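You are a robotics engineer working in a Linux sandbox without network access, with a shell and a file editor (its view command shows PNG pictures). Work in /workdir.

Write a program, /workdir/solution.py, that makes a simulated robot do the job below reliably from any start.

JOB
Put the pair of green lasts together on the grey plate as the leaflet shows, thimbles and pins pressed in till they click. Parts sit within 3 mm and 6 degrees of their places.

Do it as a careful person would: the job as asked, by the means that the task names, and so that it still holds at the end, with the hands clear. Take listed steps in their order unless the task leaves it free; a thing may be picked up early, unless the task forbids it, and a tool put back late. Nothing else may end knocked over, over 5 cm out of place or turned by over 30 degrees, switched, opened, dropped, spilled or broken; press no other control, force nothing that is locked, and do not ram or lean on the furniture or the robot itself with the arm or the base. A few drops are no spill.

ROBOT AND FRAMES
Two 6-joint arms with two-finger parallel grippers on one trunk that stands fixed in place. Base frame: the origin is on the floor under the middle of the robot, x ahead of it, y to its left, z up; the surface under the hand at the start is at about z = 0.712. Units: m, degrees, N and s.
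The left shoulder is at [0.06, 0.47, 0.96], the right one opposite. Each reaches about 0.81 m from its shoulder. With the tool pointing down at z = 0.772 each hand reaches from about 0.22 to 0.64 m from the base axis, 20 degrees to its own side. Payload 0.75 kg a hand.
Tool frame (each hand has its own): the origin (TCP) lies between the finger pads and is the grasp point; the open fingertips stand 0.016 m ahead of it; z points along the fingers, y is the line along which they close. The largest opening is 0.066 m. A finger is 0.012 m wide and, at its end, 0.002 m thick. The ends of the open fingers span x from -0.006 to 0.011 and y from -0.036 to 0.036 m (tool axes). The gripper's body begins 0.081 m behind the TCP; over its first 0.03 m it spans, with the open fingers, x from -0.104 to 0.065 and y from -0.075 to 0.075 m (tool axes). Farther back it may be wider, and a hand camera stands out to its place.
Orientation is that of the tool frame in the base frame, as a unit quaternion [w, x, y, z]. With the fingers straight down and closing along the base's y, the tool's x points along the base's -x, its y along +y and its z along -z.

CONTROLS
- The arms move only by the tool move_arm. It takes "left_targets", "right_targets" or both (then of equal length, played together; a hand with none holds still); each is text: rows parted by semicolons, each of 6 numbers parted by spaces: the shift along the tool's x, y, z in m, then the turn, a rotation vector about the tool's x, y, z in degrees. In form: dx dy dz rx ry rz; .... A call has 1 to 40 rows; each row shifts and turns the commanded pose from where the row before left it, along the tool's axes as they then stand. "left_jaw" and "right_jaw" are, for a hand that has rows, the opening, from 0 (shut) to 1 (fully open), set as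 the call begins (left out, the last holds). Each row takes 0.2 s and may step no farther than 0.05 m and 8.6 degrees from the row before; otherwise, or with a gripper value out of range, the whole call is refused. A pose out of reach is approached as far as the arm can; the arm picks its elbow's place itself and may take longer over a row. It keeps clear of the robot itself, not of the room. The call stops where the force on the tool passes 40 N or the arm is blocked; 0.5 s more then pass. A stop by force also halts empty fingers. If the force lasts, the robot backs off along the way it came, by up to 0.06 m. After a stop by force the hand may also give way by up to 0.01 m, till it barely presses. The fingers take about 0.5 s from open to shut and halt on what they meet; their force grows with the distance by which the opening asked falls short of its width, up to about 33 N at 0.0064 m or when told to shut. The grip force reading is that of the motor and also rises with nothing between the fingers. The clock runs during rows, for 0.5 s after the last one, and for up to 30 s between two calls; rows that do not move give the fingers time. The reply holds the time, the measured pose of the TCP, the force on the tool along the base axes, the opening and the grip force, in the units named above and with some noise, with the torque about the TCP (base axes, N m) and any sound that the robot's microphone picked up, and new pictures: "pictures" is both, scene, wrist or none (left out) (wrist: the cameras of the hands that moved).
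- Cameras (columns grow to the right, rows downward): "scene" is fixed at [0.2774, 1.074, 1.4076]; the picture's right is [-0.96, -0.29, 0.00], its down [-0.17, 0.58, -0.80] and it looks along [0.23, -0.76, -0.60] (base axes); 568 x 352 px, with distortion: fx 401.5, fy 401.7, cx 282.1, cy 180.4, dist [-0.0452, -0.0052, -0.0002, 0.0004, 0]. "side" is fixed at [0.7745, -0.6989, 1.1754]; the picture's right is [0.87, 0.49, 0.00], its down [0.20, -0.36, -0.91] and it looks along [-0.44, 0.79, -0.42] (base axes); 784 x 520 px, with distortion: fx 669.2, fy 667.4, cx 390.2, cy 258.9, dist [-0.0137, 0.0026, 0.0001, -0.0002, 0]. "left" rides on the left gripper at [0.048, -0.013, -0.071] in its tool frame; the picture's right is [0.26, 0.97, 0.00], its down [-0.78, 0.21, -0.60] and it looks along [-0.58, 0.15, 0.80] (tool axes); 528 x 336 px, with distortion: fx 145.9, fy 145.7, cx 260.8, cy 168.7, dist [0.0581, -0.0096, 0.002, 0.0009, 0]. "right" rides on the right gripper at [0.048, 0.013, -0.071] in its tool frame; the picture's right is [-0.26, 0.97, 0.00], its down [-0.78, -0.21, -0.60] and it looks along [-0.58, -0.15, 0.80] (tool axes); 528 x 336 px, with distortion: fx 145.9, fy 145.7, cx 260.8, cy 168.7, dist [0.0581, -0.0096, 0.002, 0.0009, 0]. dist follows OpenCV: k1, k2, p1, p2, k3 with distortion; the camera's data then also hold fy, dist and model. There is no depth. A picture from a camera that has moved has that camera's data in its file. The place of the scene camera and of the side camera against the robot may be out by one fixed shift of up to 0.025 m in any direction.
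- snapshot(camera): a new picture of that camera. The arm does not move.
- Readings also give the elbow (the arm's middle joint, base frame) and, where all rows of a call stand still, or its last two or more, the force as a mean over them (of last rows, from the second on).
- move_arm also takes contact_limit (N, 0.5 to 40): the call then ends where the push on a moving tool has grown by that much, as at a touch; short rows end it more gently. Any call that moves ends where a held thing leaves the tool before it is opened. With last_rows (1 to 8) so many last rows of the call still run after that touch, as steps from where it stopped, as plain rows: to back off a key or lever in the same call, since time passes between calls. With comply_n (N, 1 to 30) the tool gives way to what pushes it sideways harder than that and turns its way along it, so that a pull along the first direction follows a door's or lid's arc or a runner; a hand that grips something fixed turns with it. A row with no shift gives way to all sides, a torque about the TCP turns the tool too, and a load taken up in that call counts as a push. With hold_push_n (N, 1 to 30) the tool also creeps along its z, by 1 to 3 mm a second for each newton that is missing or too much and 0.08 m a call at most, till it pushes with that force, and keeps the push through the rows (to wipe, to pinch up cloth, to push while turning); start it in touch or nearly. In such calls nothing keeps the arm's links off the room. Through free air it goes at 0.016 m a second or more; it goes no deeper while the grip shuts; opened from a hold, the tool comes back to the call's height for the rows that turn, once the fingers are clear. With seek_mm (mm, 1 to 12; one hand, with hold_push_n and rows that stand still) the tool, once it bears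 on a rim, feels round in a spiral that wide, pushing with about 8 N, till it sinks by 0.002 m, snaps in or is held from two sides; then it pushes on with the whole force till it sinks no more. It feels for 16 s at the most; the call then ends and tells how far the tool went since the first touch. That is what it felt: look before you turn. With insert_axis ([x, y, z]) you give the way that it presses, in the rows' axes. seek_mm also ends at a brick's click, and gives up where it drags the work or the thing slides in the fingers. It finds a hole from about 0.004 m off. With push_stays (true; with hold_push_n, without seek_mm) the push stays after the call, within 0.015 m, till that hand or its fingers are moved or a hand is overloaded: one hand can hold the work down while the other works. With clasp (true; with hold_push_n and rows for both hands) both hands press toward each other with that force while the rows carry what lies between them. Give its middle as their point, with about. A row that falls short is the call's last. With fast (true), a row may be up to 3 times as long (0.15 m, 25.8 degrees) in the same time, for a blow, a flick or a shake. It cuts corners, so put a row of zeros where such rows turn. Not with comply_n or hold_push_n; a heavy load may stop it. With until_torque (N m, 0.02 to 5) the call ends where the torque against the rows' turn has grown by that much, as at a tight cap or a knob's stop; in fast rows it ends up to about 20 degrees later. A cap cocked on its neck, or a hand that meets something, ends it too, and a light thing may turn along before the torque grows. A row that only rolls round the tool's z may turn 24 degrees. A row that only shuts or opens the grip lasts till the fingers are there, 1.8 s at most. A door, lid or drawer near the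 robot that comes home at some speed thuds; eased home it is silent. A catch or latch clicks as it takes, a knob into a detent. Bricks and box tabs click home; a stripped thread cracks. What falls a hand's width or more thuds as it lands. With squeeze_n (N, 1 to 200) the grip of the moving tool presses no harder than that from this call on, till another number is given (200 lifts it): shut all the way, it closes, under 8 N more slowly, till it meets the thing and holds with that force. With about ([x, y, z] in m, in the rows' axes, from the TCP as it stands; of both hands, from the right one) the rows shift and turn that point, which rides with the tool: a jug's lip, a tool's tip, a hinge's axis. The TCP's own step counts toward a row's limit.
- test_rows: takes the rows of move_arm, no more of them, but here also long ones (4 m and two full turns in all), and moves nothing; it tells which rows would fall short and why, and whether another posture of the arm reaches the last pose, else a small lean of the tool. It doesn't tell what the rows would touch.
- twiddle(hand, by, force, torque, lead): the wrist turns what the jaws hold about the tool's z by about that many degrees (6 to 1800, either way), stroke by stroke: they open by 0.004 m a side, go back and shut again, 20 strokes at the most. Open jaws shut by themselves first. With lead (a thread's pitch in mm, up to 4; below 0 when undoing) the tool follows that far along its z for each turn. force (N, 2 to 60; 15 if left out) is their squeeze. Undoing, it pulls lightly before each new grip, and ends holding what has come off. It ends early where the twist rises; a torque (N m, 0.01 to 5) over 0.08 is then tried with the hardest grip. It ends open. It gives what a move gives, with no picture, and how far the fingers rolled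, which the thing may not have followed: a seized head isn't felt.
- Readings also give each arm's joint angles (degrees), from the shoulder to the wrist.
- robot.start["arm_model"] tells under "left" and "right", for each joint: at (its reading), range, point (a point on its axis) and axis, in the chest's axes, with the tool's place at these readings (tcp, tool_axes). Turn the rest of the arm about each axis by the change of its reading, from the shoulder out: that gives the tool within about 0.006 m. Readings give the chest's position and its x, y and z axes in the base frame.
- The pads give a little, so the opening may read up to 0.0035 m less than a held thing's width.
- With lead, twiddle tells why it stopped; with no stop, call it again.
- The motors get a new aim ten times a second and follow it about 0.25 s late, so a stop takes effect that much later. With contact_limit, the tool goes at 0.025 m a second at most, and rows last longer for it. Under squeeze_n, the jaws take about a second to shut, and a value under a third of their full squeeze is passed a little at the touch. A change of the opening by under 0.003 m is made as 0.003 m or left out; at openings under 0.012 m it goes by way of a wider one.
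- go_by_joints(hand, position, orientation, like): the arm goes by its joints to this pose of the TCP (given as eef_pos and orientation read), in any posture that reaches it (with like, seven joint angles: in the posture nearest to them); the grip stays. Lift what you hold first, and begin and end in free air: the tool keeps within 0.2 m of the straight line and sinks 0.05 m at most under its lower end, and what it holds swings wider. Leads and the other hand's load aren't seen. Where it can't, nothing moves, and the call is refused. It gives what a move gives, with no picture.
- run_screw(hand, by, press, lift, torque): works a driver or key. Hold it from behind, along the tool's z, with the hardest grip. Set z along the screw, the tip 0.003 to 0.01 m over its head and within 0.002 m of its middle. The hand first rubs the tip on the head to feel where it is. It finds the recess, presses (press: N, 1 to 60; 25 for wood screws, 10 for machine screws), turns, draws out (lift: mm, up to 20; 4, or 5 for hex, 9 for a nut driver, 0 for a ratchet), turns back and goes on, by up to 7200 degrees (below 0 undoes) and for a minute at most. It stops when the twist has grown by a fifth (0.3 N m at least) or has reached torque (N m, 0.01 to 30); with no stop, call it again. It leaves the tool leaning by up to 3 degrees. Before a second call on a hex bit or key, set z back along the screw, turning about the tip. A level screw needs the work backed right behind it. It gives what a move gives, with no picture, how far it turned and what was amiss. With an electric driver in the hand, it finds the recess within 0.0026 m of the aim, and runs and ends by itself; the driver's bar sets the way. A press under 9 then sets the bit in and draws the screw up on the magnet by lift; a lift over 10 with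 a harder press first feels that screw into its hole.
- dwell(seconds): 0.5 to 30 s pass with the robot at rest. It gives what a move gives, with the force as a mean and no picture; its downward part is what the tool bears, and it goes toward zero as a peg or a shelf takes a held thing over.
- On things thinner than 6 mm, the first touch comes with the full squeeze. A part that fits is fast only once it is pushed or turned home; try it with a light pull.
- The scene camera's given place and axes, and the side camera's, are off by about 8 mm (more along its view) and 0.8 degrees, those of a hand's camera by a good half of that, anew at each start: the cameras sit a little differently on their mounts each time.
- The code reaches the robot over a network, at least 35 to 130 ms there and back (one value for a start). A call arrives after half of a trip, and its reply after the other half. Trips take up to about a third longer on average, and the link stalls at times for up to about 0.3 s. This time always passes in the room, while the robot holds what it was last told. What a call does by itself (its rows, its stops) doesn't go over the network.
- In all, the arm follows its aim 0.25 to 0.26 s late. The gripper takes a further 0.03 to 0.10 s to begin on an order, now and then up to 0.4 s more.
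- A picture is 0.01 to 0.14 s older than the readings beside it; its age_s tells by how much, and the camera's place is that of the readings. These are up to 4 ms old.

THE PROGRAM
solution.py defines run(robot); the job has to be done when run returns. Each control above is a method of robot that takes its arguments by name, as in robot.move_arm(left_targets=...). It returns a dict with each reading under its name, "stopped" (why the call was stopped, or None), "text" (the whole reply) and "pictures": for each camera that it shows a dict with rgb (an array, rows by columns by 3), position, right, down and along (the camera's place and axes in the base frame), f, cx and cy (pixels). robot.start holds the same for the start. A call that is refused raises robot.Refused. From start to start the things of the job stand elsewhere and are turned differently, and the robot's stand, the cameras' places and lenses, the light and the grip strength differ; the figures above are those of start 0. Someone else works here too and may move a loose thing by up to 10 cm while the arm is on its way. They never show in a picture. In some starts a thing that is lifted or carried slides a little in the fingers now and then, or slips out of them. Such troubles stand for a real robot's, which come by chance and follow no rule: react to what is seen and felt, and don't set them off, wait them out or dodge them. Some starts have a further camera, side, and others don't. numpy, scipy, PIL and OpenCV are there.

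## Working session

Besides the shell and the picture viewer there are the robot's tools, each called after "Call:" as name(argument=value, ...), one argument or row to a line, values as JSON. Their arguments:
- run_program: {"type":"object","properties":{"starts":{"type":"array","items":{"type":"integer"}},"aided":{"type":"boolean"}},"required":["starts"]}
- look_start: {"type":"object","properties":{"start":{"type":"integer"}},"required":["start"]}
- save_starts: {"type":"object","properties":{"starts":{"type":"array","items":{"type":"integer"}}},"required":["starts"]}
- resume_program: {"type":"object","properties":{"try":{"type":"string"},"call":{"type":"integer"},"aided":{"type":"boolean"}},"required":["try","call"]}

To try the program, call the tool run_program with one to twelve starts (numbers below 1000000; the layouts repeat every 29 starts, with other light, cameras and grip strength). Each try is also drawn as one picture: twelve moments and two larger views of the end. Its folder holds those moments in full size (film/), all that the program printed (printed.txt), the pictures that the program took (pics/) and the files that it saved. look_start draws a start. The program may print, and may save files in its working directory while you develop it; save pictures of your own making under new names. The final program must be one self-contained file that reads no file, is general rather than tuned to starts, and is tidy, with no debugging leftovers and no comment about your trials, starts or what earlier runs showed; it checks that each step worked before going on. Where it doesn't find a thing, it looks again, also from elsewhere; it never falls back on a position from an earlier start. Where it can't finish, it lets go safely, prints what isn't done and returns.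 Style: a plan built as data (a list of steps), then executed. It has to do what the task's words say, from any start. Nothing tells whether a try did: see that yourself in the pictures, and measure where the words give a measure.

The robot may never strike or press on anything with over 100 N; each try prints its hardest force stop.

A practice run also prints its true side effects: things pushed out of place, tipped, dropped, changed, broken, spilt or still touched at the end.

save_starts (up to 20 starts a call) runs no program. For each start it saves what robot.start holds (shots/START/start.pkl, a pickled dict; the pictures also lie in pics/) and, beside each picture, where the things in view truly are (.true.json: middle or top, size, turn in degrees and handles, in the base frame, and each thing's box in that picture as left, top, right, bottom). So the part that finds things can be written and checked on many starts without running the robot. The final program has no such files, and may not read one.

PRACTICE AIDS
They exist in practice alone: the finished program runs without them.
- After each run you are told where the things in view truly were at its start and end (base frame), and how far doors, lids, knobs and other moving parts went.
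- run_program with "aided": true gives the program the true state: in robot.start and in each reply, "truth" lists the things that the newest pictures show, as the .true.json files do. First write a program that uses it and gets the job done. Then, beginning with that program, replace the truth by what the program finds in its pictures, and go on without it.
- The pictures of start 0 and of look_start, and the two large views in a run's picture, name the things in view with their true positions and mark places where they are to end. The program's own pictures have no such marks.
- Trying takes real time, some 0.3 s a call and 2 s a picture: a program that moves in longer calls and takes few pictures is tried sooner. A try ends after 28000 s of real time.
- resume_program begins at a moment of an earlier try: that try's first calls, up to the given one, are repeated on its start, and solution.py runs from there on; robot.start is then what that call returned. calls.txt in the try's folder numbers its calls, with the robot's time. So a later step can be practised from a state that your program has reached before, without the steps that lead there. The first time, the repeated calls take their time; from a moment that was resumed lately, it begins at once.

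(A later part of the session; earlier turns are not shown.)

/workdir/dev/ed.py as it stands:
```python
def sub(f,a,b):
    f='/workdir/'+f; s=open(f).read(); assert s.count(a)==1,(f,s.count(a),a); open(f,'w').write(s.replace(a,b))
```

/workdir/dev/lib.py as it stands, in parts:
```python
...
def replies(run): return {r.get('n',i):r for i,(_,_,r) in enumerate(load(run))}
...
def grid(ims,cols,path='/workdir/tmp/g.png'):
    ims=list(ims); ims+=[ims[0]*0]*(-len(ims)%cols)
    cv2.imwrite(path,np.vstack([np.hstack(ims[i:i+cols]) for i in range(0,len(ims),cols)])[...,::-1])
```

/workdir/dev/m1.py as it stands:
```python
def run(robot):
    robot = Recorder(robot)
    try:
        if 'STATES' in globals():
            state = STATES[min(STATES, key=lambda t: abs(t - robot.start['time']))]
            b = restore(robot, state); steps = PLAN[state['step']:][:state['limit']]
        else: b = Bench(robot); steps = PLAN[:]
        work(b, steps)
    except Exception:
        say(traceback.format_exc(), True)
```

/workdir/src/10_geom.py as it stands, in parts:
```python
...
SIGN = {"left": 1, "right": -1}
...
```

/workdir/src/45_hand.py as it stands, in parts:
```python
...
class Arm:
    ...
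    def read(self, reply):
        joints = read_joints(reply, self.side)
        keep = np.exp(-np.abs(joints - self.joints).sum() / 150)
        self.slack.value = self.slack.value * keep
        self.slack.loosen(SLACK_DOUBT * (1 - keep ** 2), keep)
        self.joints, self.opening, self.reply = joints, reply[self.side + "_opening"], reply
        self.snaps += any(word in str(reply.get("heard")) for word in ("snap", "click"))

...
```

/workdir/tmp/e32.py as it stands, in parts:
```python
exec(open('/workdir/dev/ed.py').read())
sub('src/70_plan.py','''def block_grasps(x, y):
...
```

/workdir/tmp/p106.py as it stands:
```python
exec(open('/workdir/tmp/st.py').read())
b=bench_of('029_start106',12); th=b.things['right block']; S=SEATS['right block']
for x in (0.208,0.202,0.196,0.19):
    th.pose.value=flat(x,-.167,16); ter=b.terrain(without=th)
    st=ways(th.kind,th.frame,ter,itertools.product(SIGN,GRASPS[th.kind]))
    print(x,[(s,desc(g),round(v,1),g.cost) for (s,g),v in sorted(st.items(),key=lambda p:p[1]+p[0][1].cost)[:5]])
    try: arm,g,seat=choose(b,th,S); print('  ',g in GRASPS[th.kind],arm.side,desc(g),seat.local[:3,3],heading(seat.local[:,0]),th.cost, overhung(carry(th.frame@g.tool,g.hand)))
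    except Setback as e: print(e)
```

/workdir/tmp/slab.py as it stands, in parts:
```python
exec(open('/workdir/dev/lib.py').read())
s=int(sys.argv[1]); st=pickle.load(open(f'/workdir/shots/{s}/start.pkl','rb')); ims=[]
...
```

```bash
cd /workdir; for s in 0 25 35 45; do sed -i -E "s/0, yaw, pitch, spare=[0-9]+, low=True\)/0, yaw, pitch, spare=$s, low=True)/" src/70_plan.py; python3 dev/build.py dev/rec.py dev/note.py dev/state.py dev/m1.py; echo $s; python3 tmp/p106.py; done; cat dev/lib.py; ls runs | tail -20
```

```text
2172 lines
0
0.208 []
   False right y0 p-40 r0 [ 0.26 -0.14  0.71] 16.0 3.3217098594962 0.0030073926519330885
0.202 []
   False right y0 p-40 r0 [ 0.25 -0.14  0.71] 16.0 3.6772631425519915 0.009007392651933066
0.196 []
   False right y-15 p-38 r10 [ 0.27 -0.12  0.71] 16.0 3.05320186200467 0.014745872127286591
0.19 []
there is no way to move the right block
2172 lines
25
0.208 []
   False right y-15 p-27 r7 [ 0.26 -0.14  0.71] 16.0 3.583060207537333 0.004094308492200854
0.202 []
   False right y-15 p-38 r10 [ 0.25 -0.14  0.71] 16.0 3.773857896166897 0.008964027207752634
0.196 []
   False right y-15 p-38 r10 [ 0.27 -0.12  0.71] 16.0 3.0534990086896534 0.01496402720775264
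0.19 []
there is no way to move the right block
2172 lines
35
0.208 []
   False right y-15 p-27 r7 [ 0.26 -0.14  0.71] 16.0 3.583060207537333 0.004181570524387279
0.202 []
   False right y-15 p-38 r10 [ 0.28 -0.12  0.71] 16.0 2.811398794041445 0.009051289239939059
0.196 []
there is no way to move the right block
0.19 []
there is no way to move the right block
2172 lines
45
0.208 []
   False right y-15 p-27 r7 [ 0.26 -0.14  0.71] 16.0 3.583060207537333 0.004268832556573704
0.202 []
   False right y-15 p-38 r10 [ 0.28 -0.12  0.71] 16.0 2.811398794041445 0.009138551272125484
0.196 []
there is no way to move the right block
0.19 []
there is no way to move the right block
import glob,sys,pickle,os,json,time,copy,itertools
for f in sorted(glob.glob('/workdir/src/[1-9]*.py')): exec(compile(open(f).read(),f,'exec'))
sys.path.insert(0,'/workdir/dev')
import data as D, base as B
from data import sheet, plot
np.set_printoptions(precision=2,suppress=True,linewidth=200)
def draw(view,lines,sc=2,box=None,gamma=1):
    im=cv2.resize((255*(np.clip(view.rgb,0,255)/255)**gamma).astype(np.uint8),None,fx=sc,fy=sc,interpolation=cv2.INTER_CUBIC)
    for l in lines:
        px=l.line.pixels if hasattr(l,'line') else l.pixels; w=getattr(l,'trust',np.ones(len(px)))
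        for u,t in zip(px,w if len(w)==len(px) else np.zeros(len(px))): cv2.circle(im,tuple(((u+.5)*sc-.5).round().astype(int).tolist()),1 if sc>1.5 else 0,(255,0,255) if t>.5 else (0,160,255),-1)
    if box is not None:
        x0,y0,x1,y1=[int(b*sc) for b in box]; im=im[max(y0,0):y1,max(x0,0):x1]
    return im
def gn(V,x,prior,state,idx,sigs,h=1e-5,verbose=True,wt=1.):
    """state(x,v)->(mesh,frame): frame in the world of v['view'].camera"""
    x=np.array(x,float); n=len(x)
    for sig in sigs:
        r0,Jp=prior(x); data=[]
        for v in V:
            mesh,T=state(x,v); view=v['view']; l=Outline(view,mesh,T,v.get('others',())); v['line']=l
            if 'keep' in v:
                m=v['keep'](carry(inverse(T),l.points))
                for a in('edges','share','points','cues','pixels','flow','across','rates'): setattr(l,a,getattr(l,a)[m])
            if len(l.cues)<6: v['rms']=v['w']=0; continue
            pos,st=l.peaks(view,np.ceil(2.5*sig+1)); I=np.array(idx(v)); J=[]
            for i in I:
                y=x.copy(); y[i]+=h; m2,T2=state(y,v); a,b=m2.points[l.edges[:,0]],m2.points[l.edges[:,1]]
                J.append(((carry(T2,a+(b-a)*l.share)-l.points)*l.rates[:,:3]).sum(1)/h)
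            data.append((v,I,np.stack(J,1),pos,st))
        dx=np.zeros(n)
        for it in range(4):
            H=Jp.T@Jp; b=-Jp.T@r0
            for v,I,J,pos,st in data:
                mu,w=match(pos,st,J@dx[I],sig); ww=wt*w/sig**2
                H[np.ix_(I,I)]+=J.T@(J*ww[:,None]); b[I]+=J.T@(ww*mu)
                e=mu-J@dx[I]; v['rms']=np.sqrt(np.sum(w*e**2)/(w.sum()+1e-9)); v['w']=w.mean(); v['line'].trust=w
            dx=np.linalg.solve(H,b)
        x+=dx
    if verbose: print('rms',round(np.mean([v['rms'] for v in V]),3),'w',round(np.mean([v['w'] for v in V]),3),flush=True)
    return x,np.sqrt(np.diag(np.linalg.inv(H)))
def capprior(x0,sg,reg=None):
    if reg is None: return lambda x:((x-x0)/sg,np.diag(1/sg))
    return lambda x:(np.r_[(x-x0)/sg,reg@x],np.r_[np.diag(1/sg),reg])
def things(s):
    T={}
    for f in glob.glob(f'/workdir/shots/{s%29}/pics/*.true.json'):
        for t in json.load(open(f))['things']:
            if 'centre' in t: T[t['name'],tuple(t['centre'])]=t
    return list(T.values())
def load(run):
    L=[]
    with open(f'/workdir/runs/{run}/log.pkl','rb') as f:
        try:
            while True: L.append(pickle.load(f))
        except EOFError: pass
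    return L
class End(BaseException): pass
class Replay:
    class Refused(Exception): pass
    def __init__(s,run): s.L=load(run); s.start=s.L[0][2]; s.n=0; s.truth=s.start.get('truth')
    def __getattr__(s,name):
        if name.startswith('__'): raise AttributeError(name)
        def call(**kw):
            pic=bool(kw.get('pictures'))
            if s.n+1>=len(s.L): raise End()
            if not pic and s.L[s.n+1][1].get('pictures'): return s.L[s.n][2]
            s.n+=1
            while pic and not s.L[s.n][1].get('pictures'):
                s.n+=1
                if s.n>=len(s.L): raise End()
            s.truth=s.L[s.n][2].get('truth') or s.truth
            return s.L[s.n][2]
        return call
KINDS={n:t.kind for n,t in [(n,type('T',(),{'kind':k})) for n,k in {**{'plate':PLATE,'rack':RACK,'tie':TIE,'rest':REST},**{f'{s} {n}':k for s in SIGN for n,k in (('body',BODY[s]),('block',BLOCK[s]),('heel plate',HEEL),('thimble',THIMBLE),('pin',PIN))}}.items()]}
def fits(run):
    F=[]
    with open(f'/workdir/runs/{run}/fits.pkl','rb') as f:
        try:
            while True: F.append(pickle.load(f))
        except EOFError: pass
    return F
def replies(run): return {r.get('n',i):r for i,(_,_,r) in enumerate(load(run))}
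def view_of(R,f):
    v=View(R[f['n']]['pictures'][f['side']],f['camera'],f['balance']); mask_fingers(v,f['tool'],f['opening']); v.greenery=[carry(T,KINDS[k].mesh.points)[KINDS[k].mesh.triangles] for k,T in f['frames'].items() if k!=f['name'] and KINDS[k] in GREEN]; return v
def screens_of(f): return [carry(T,KINDS[k].mesh.points)[KINDS[k].mesh.triangles] for k,T in f['frames'].items() if k!=f['name']]+([carry(f['other'][0],fingers_mesh(f['other'][1]).points)[fingers_mesh(f['other'][1]).triangles]] if f.get('other') else [])
def crop(R,f,frame=None,size=420,gamma=0.7,bare=False,half=None):
    v=view_of(R,f); k=KINDS[f['name']]; T=f['frame'] if frame is None else frame
    px=v.pixels(carry(T,k.mesh.points)); c=(px.min(0)+px.max(0))/2; h=half or max(np.ptp(px,axis=0).max()/2*1.35,22); sc=size/2/h
    M=np.array([[sc,0,size/2-sc*c[0]],[0,sc,size/2-sc*c[1]]])
    im=cv2.warpAffine((255*(np.clip(v.rgb,0,255)/255)**gamma).astype(np.uint8),M,(size,size),flags=cv2.INTER_CUBIC)
    if not bare:
        v.screens=screens_of(f); l=Outline(v,k.mesh,T)
        if len(l.cues):
            pl,st=l.peaks(v,3); _,w=match(pl,st,np.zeros(len(pl)),0.7)
            for u,t in zip(l.pixels,w): cv2.circle(im,tuple((M@np.r_[u,1]).round().astype(int).tolist()),2 if sc>3 else 1,(255,0,255) if t>.5 else (0,160,255),-1)
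    cv2.putText(im,f"{f['n']} {f['name']} w{f['worth']:.2f} s{f['surprise']:.0f}",(4,14),0,0.45,(255,255,0),1)
    return im
def grid(ims,cols,path='/workdir/tmp/g.png'):
    ims=list(ims); ims+=[ims[0]*0]*(-len(ims)%cols)
    cv2.imwrite(path,np.vstack([np.hstack(ims[i:i+cols]) for i in range(0,len(ims),cols)])[...,::-1])
024_start78
025_start76
026_start83
027_start84
028_start76
029_start102
029_start104
029_start105
029_start106
029_start109
029_start113
029_start115
029_start87
029_start88
029_start89
029_start91
029_start99
030_start106
031_start91
032_start88
```

```bash
cd /workdir; head -20 runs/030_start106/notes.txt; cat > tmp/pic.py <<'E'
exec(open('/workdir/dev/lib.py').read())
R=replies(sys.argv[1]); a,b=int(sys.argv[2]),int(sys.argv[3]); ims=[]
for n,r in R.items():
    if a<=n<=b and r.get('pictures'):
        for k,p in r['pictures'].items():
            if k in SIGN and n>0:
                im=np.ascontiguousarray(p['rgb']).astype(np.uint8); cv2.putText(im,f'{n} {k}',(4,14),0,0.5,(255,255,0),1); ims.append(im)
print(len(ims)); grid(ims[:6],2)
E
python3 tmp/pic.py 030_start106 775 790
```

```text
     inspect right block mark 0.75 at [ 202. -165.  712.]
 782 == right block cost 3.5 relay r op 65.7 F [2 1 3]  T [ 212 -161  727] y17 t0 est [ 209.1 -165.   727.3] y16 t0
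!!!! the right block is not where it was
     inspect right block mark 0.75 at [ 202. -166.  712.]
 792 == right block cost 3.6 relay r op 66.0 F [1 0 4]  T [ 212 -161  727] y17 t0 est [ 209.  -165.5  727.4] y16 t0
!!!! the right block is not where it was
     inspect right block mark 0.75 at [ 202. -166.  712.]
 802 == right block cost 3.6 relay r op 65.7 F [1 2 3]  T [ 212 -161  727] y17 t0 est [ 208.9 -165.8  727.4] y15 t0
!!!! the right block is not where it was
     inspect right block mark 0.74 at [ 201. -166.  712.]
 813 == right block cost 3.6 relay r op 66.0 F [1 0 3]  T [ 212 -161  727] y17 t0 est [ 208.8 -165.5  727.4] y16 t0
!!!! the right block is not where it was
     inspect right block mark 0.74 at [ 201. -166.  712.]
 823 == right block cost 3.6 relay r op 65.7 F [0 1 3]  T [ 212 -161  727] y17 t0 est [ 208.8 -166.2  727.4] y16 t0
!!!! the right block is not where it was
     inspect right block mark 0.75 at [ 201. -166.  712.]
 833 == right block cost 3.6 relay r op 65.7 F [2 1 3]  T [ 212 -161  727] y17 t0 est [ 208.6 -166.1  727.4] y16 t0
!!!! the right block is not where it was
     inspect right block mark 0.75 at [ 202. -166.  712.]
 843 == right block cost 3.6 relay r op 65.7 F [1 2 2]  T [ 212 -161  727] y17 t0 est [ 208.9 -165.9  727.4] y16 t0
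4
```

View /workdir/tmp/g.png

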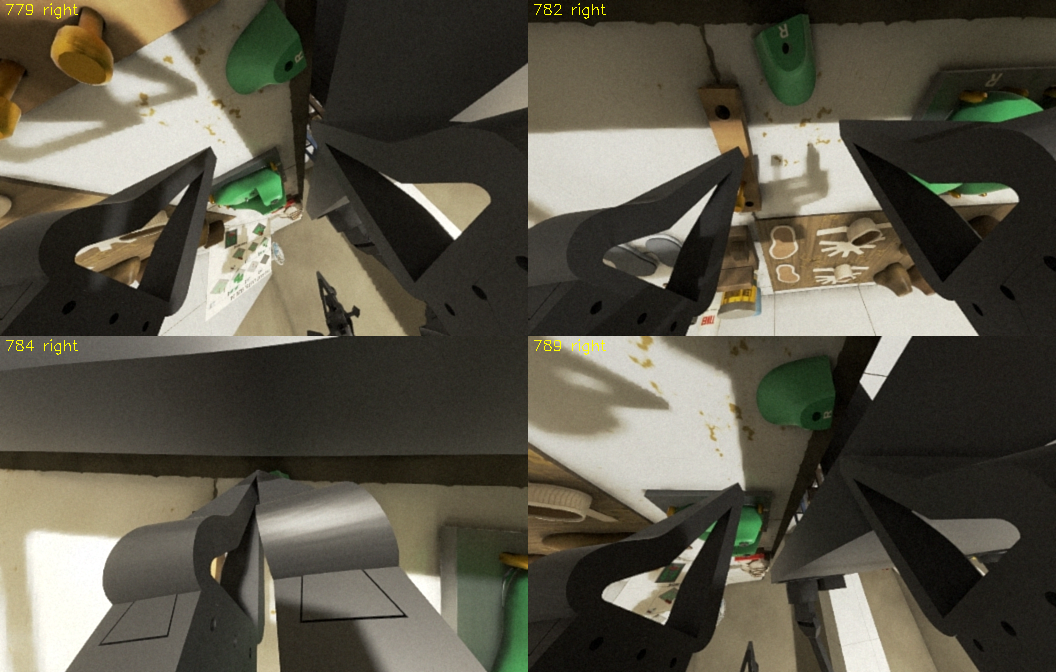

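```bash
cd /workdir; python3 - <<'E'
exec(open('/workdir/dev/ed.py').read())
sub('src/70_plan.py', """0, yaw, pitch, spare=45, low=True)
            for yaw, pitch in itertools.product(range(0, 360, 15), (28, -28, 40, -40))]""", """0, yaw, pitch, cost=40 / spare, spare=spare, low=True)
            for yaw, pitch, spare in itertools.product(range(0, 360, 15), (28, -28, 40, -40), (55, 28))]""")
E
python3 dev/build.py dev/rec.py dev/note.py dev/state.py dev/m1.py; python3 tmp/p106.py
```

```text
2172 lines
0.208 []
   False right y-15 p-27 r7 [ 0.28 -0.12  0.71] 16.0 3.279431955503122 0.004356094588760129
0.202 []
   False right y-15 p-38 r10 [ 0.28 -0.12  0.71] 16.0 3.1750351576778084 0.00922581330431188
0.196 []
there is no way to move the right block
0.19 []
there is no way to move the right block
```

Call:
resume_program(
  try="029_start106",
  call=775,
  aided=true,
)

```text
start 106: the program ran to its end; ended at 1684 s after 80 calls; force stops 0; side effects: none; picture: runs/033_start106/film.png
truly, at the start (base frame, m): heel plate middle [0.372, 0.283, 0.718], turned -16.0 degrees; left last body middle [0.259, 0.213, 0.743], turned 180.0 degrees; left instep block middle [0.266, 0.294, 0.727], turned 4.0 degrees; heel plate middle [0.213, -0.294, 0.718], turned -66.0 degrees; right last body middle [0.323, -0.075, 0.744], turned -2.0 degrees; right instep block middle [0.212, -0.161, 0.727], turned 17.0 degrees; pair tie middle [0.271, 0.381, 0.734], turned 1.0 degrees; steel thimble middle [0.349, -0.323, 0.719], turned 113.0 degrees; brass pin middle [0.282, -0.225, 0.745], turned -90.0 degrees; steel thimble middle [0.378, -0.27, 0.719], turned -158.0 degrees; brass pin middle [0.326, -0.225, 0.745], turned -90.0 degrees; right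 shoe last middle [0.536, 0.231, 0.749], turned 3.0 degrees; left shoe last middle [0.54, 0.139, 0.749], turned -3.0 degrees; tie rest middle [0.271, 0.381, 0.723], turned 1.0 degrees; pairing plate middle [0.304, 0.07, 0.727], turned -90.0 degrees; right shoe last middle [0.257, 0.453, 0.748], turned -2.0 degrees
truly, at the end (base frame, m): left last body middle [0.304, 0.111, 0.755], turned -1.0 degrees; left instep block middle [0.314, 0.111, 0.771], turned 0.0 degrees; heel plate middle [0.253, 0.026, 0.728], turned 0.0 degrees; right last body middle [0.304, 0.026, 0.756], turned -1.0 degrees; right instep block middle [0.313, 0.025, 0.771], turned 1.0 degrees; pair tie middle [0.271, 0.381, 0.734], turned 1.0 degrees; steel thimble middle [0.263, 0.026, 0.774], turned -74.0 degrees; brass pin middle [0.282, -0.225, 0.745], turned -90.0 degrees; steel thimble middle [0.263, 0.112, 0.774], turned -58.0 degrees; brass pin middle [0.326, -0.225, 0.745], turned -90.0 degrees; heel strap middle [0.206, 0.454, 0.765], turned to 0.0 degrees (shut 0.0, open 150.0); right shoe last middle [0.257, 0.453, 0.748], turned -2.0 degrees; tie rest middle [0.271, 0.381, 0.723], turned 1.0 degrees; right lasted sandal middle [0.257, 0.451, 0.747], turned -2.0 degrees; heel strap middle [0.206, 0.535, 0.765], turned to 0.0 degrees (shut 0.0, open 150.0); pin rack middle [0.304, -0.225, 0.723], turned -90.0 degrees
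truly, parts that move: heel strap turns from 0 (shut) to 150 (open) degrees: 0 at the start, 0 to 0 on the way, 0 at the end; heel strap turns from 0 (shut) to 150 (open) degrees: 0 at the start, 0 to 0 on the way, 0 at the end; heel strap turns from 0 (shut) to 150 (open) degrees: 0 at the start, 0 to 0 on the way, 0 at the end
```

```bash
cd /workdir; cat runs/033_start106/notes.txt | cut -c1-190; sed -i 's/(28, -28, 40, -40), (55, 28))/(28, -28, 40, -40), (55, 25))/' src/70_plan.py; cat dev/build.py; python3 dev/build.py dev/rec.py dev/note.py dev/m1.py; rm -rf tmp/src_034; cp -r src tmp/src_034; df -h /workdir | tail -1; du -sh runs
```

```text
     inspect right block mark 0.75 at [ 202. -165.  712.]
 782 == right block cost 3.2 relay r op 65.7 F [1 0 2]  T [ 212 -161  727] y17 t0 est [ 209.1 -165.   727.4] y16 t0
 795 at grasp       r op 0.0 F [-4 -4  8] d -0.3 -0.5 -0.0 | -0.1 -0.1 -0.1  T [ 213 -160  727] y17 t0 est [ 209.1 -164.9  727.4] y16 t0
 797 dragged        r op 0.0 F [-7 -7 10]  T [ 283 -119  727] y17 t0 est [ 209.1 -164.9  727.4] y16 t0
     inspect right block mark 0.77 at [ 275. -145.  712.]
 804 == right block cost 0.8 seat r op 66.0 F [0 1 2]  T [ 285 -140  727] y18 t0 est [ 282.4 -144.1  727.4] y17 t0
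 816 at grasp       r op 56.7 F [-2  3 15] d -1.3 -2.0 0.2 | -0.3 0.3 0.1  T [ 285 -140  727] y18 t0 est [ 282.7 -144.1  727.5] y17 t0
 821 lifted         r op 45.0 F [ 2  5 -6] d 1.8 0.4 -0.7 | -0.4 0.6 -1.4  T [ 285 -142  748] y19 t0 est [ 282.3 -145.6  748.2] y19 t1
 830 hover [1]      r op 45.0 F [-5 -8  1] d -3.6 0.9 -2.2 | 1.1 0.3 -0.5  T [316  25 788] y-1 t2 est [314.2  21.5 787.5] y-1 t2
 837 hover [1]      r op 45.0 F [-3 -6  1] d 0.0 -1.4 -0.7 | 1.0 -0.3 -0.1  T [312  27 786] y-2 t2 est [310.6  23.5 786.2] y-2 t2
 844 down           r op 45.0 F [ 2  3 10] d 0.5 0.7 1.0 | 0.6 -0.4 -0.4  T [312  24 772] y-1 t1 est [310.2  21.3 771.9] y-2 t1
 852 measured [1 1 1] r op 66.0 F [ -5 -10   1] d 0.2 0.7 0.1 | -1.0 -0.7 -0.5  T [313  25 771] y1 t0 est [310.8  21.4 772.6] y-0 t1
saved 13 852
import sys,glob
src=''.join(open(f).read() for f in sorted(glob.glob('/workdir/src/[0-9]*.py')))
for f in sys.argv[1:]: src+='\n\n'+open(f).read()
open('/workdir/solution.py','w').write(src)
compile(src,'solution.py','exec'); print(len(src.splitlines()),'lines')
2168 lines
/dev/vda        252G   12G   70G  14% /
9.1G	runs
```

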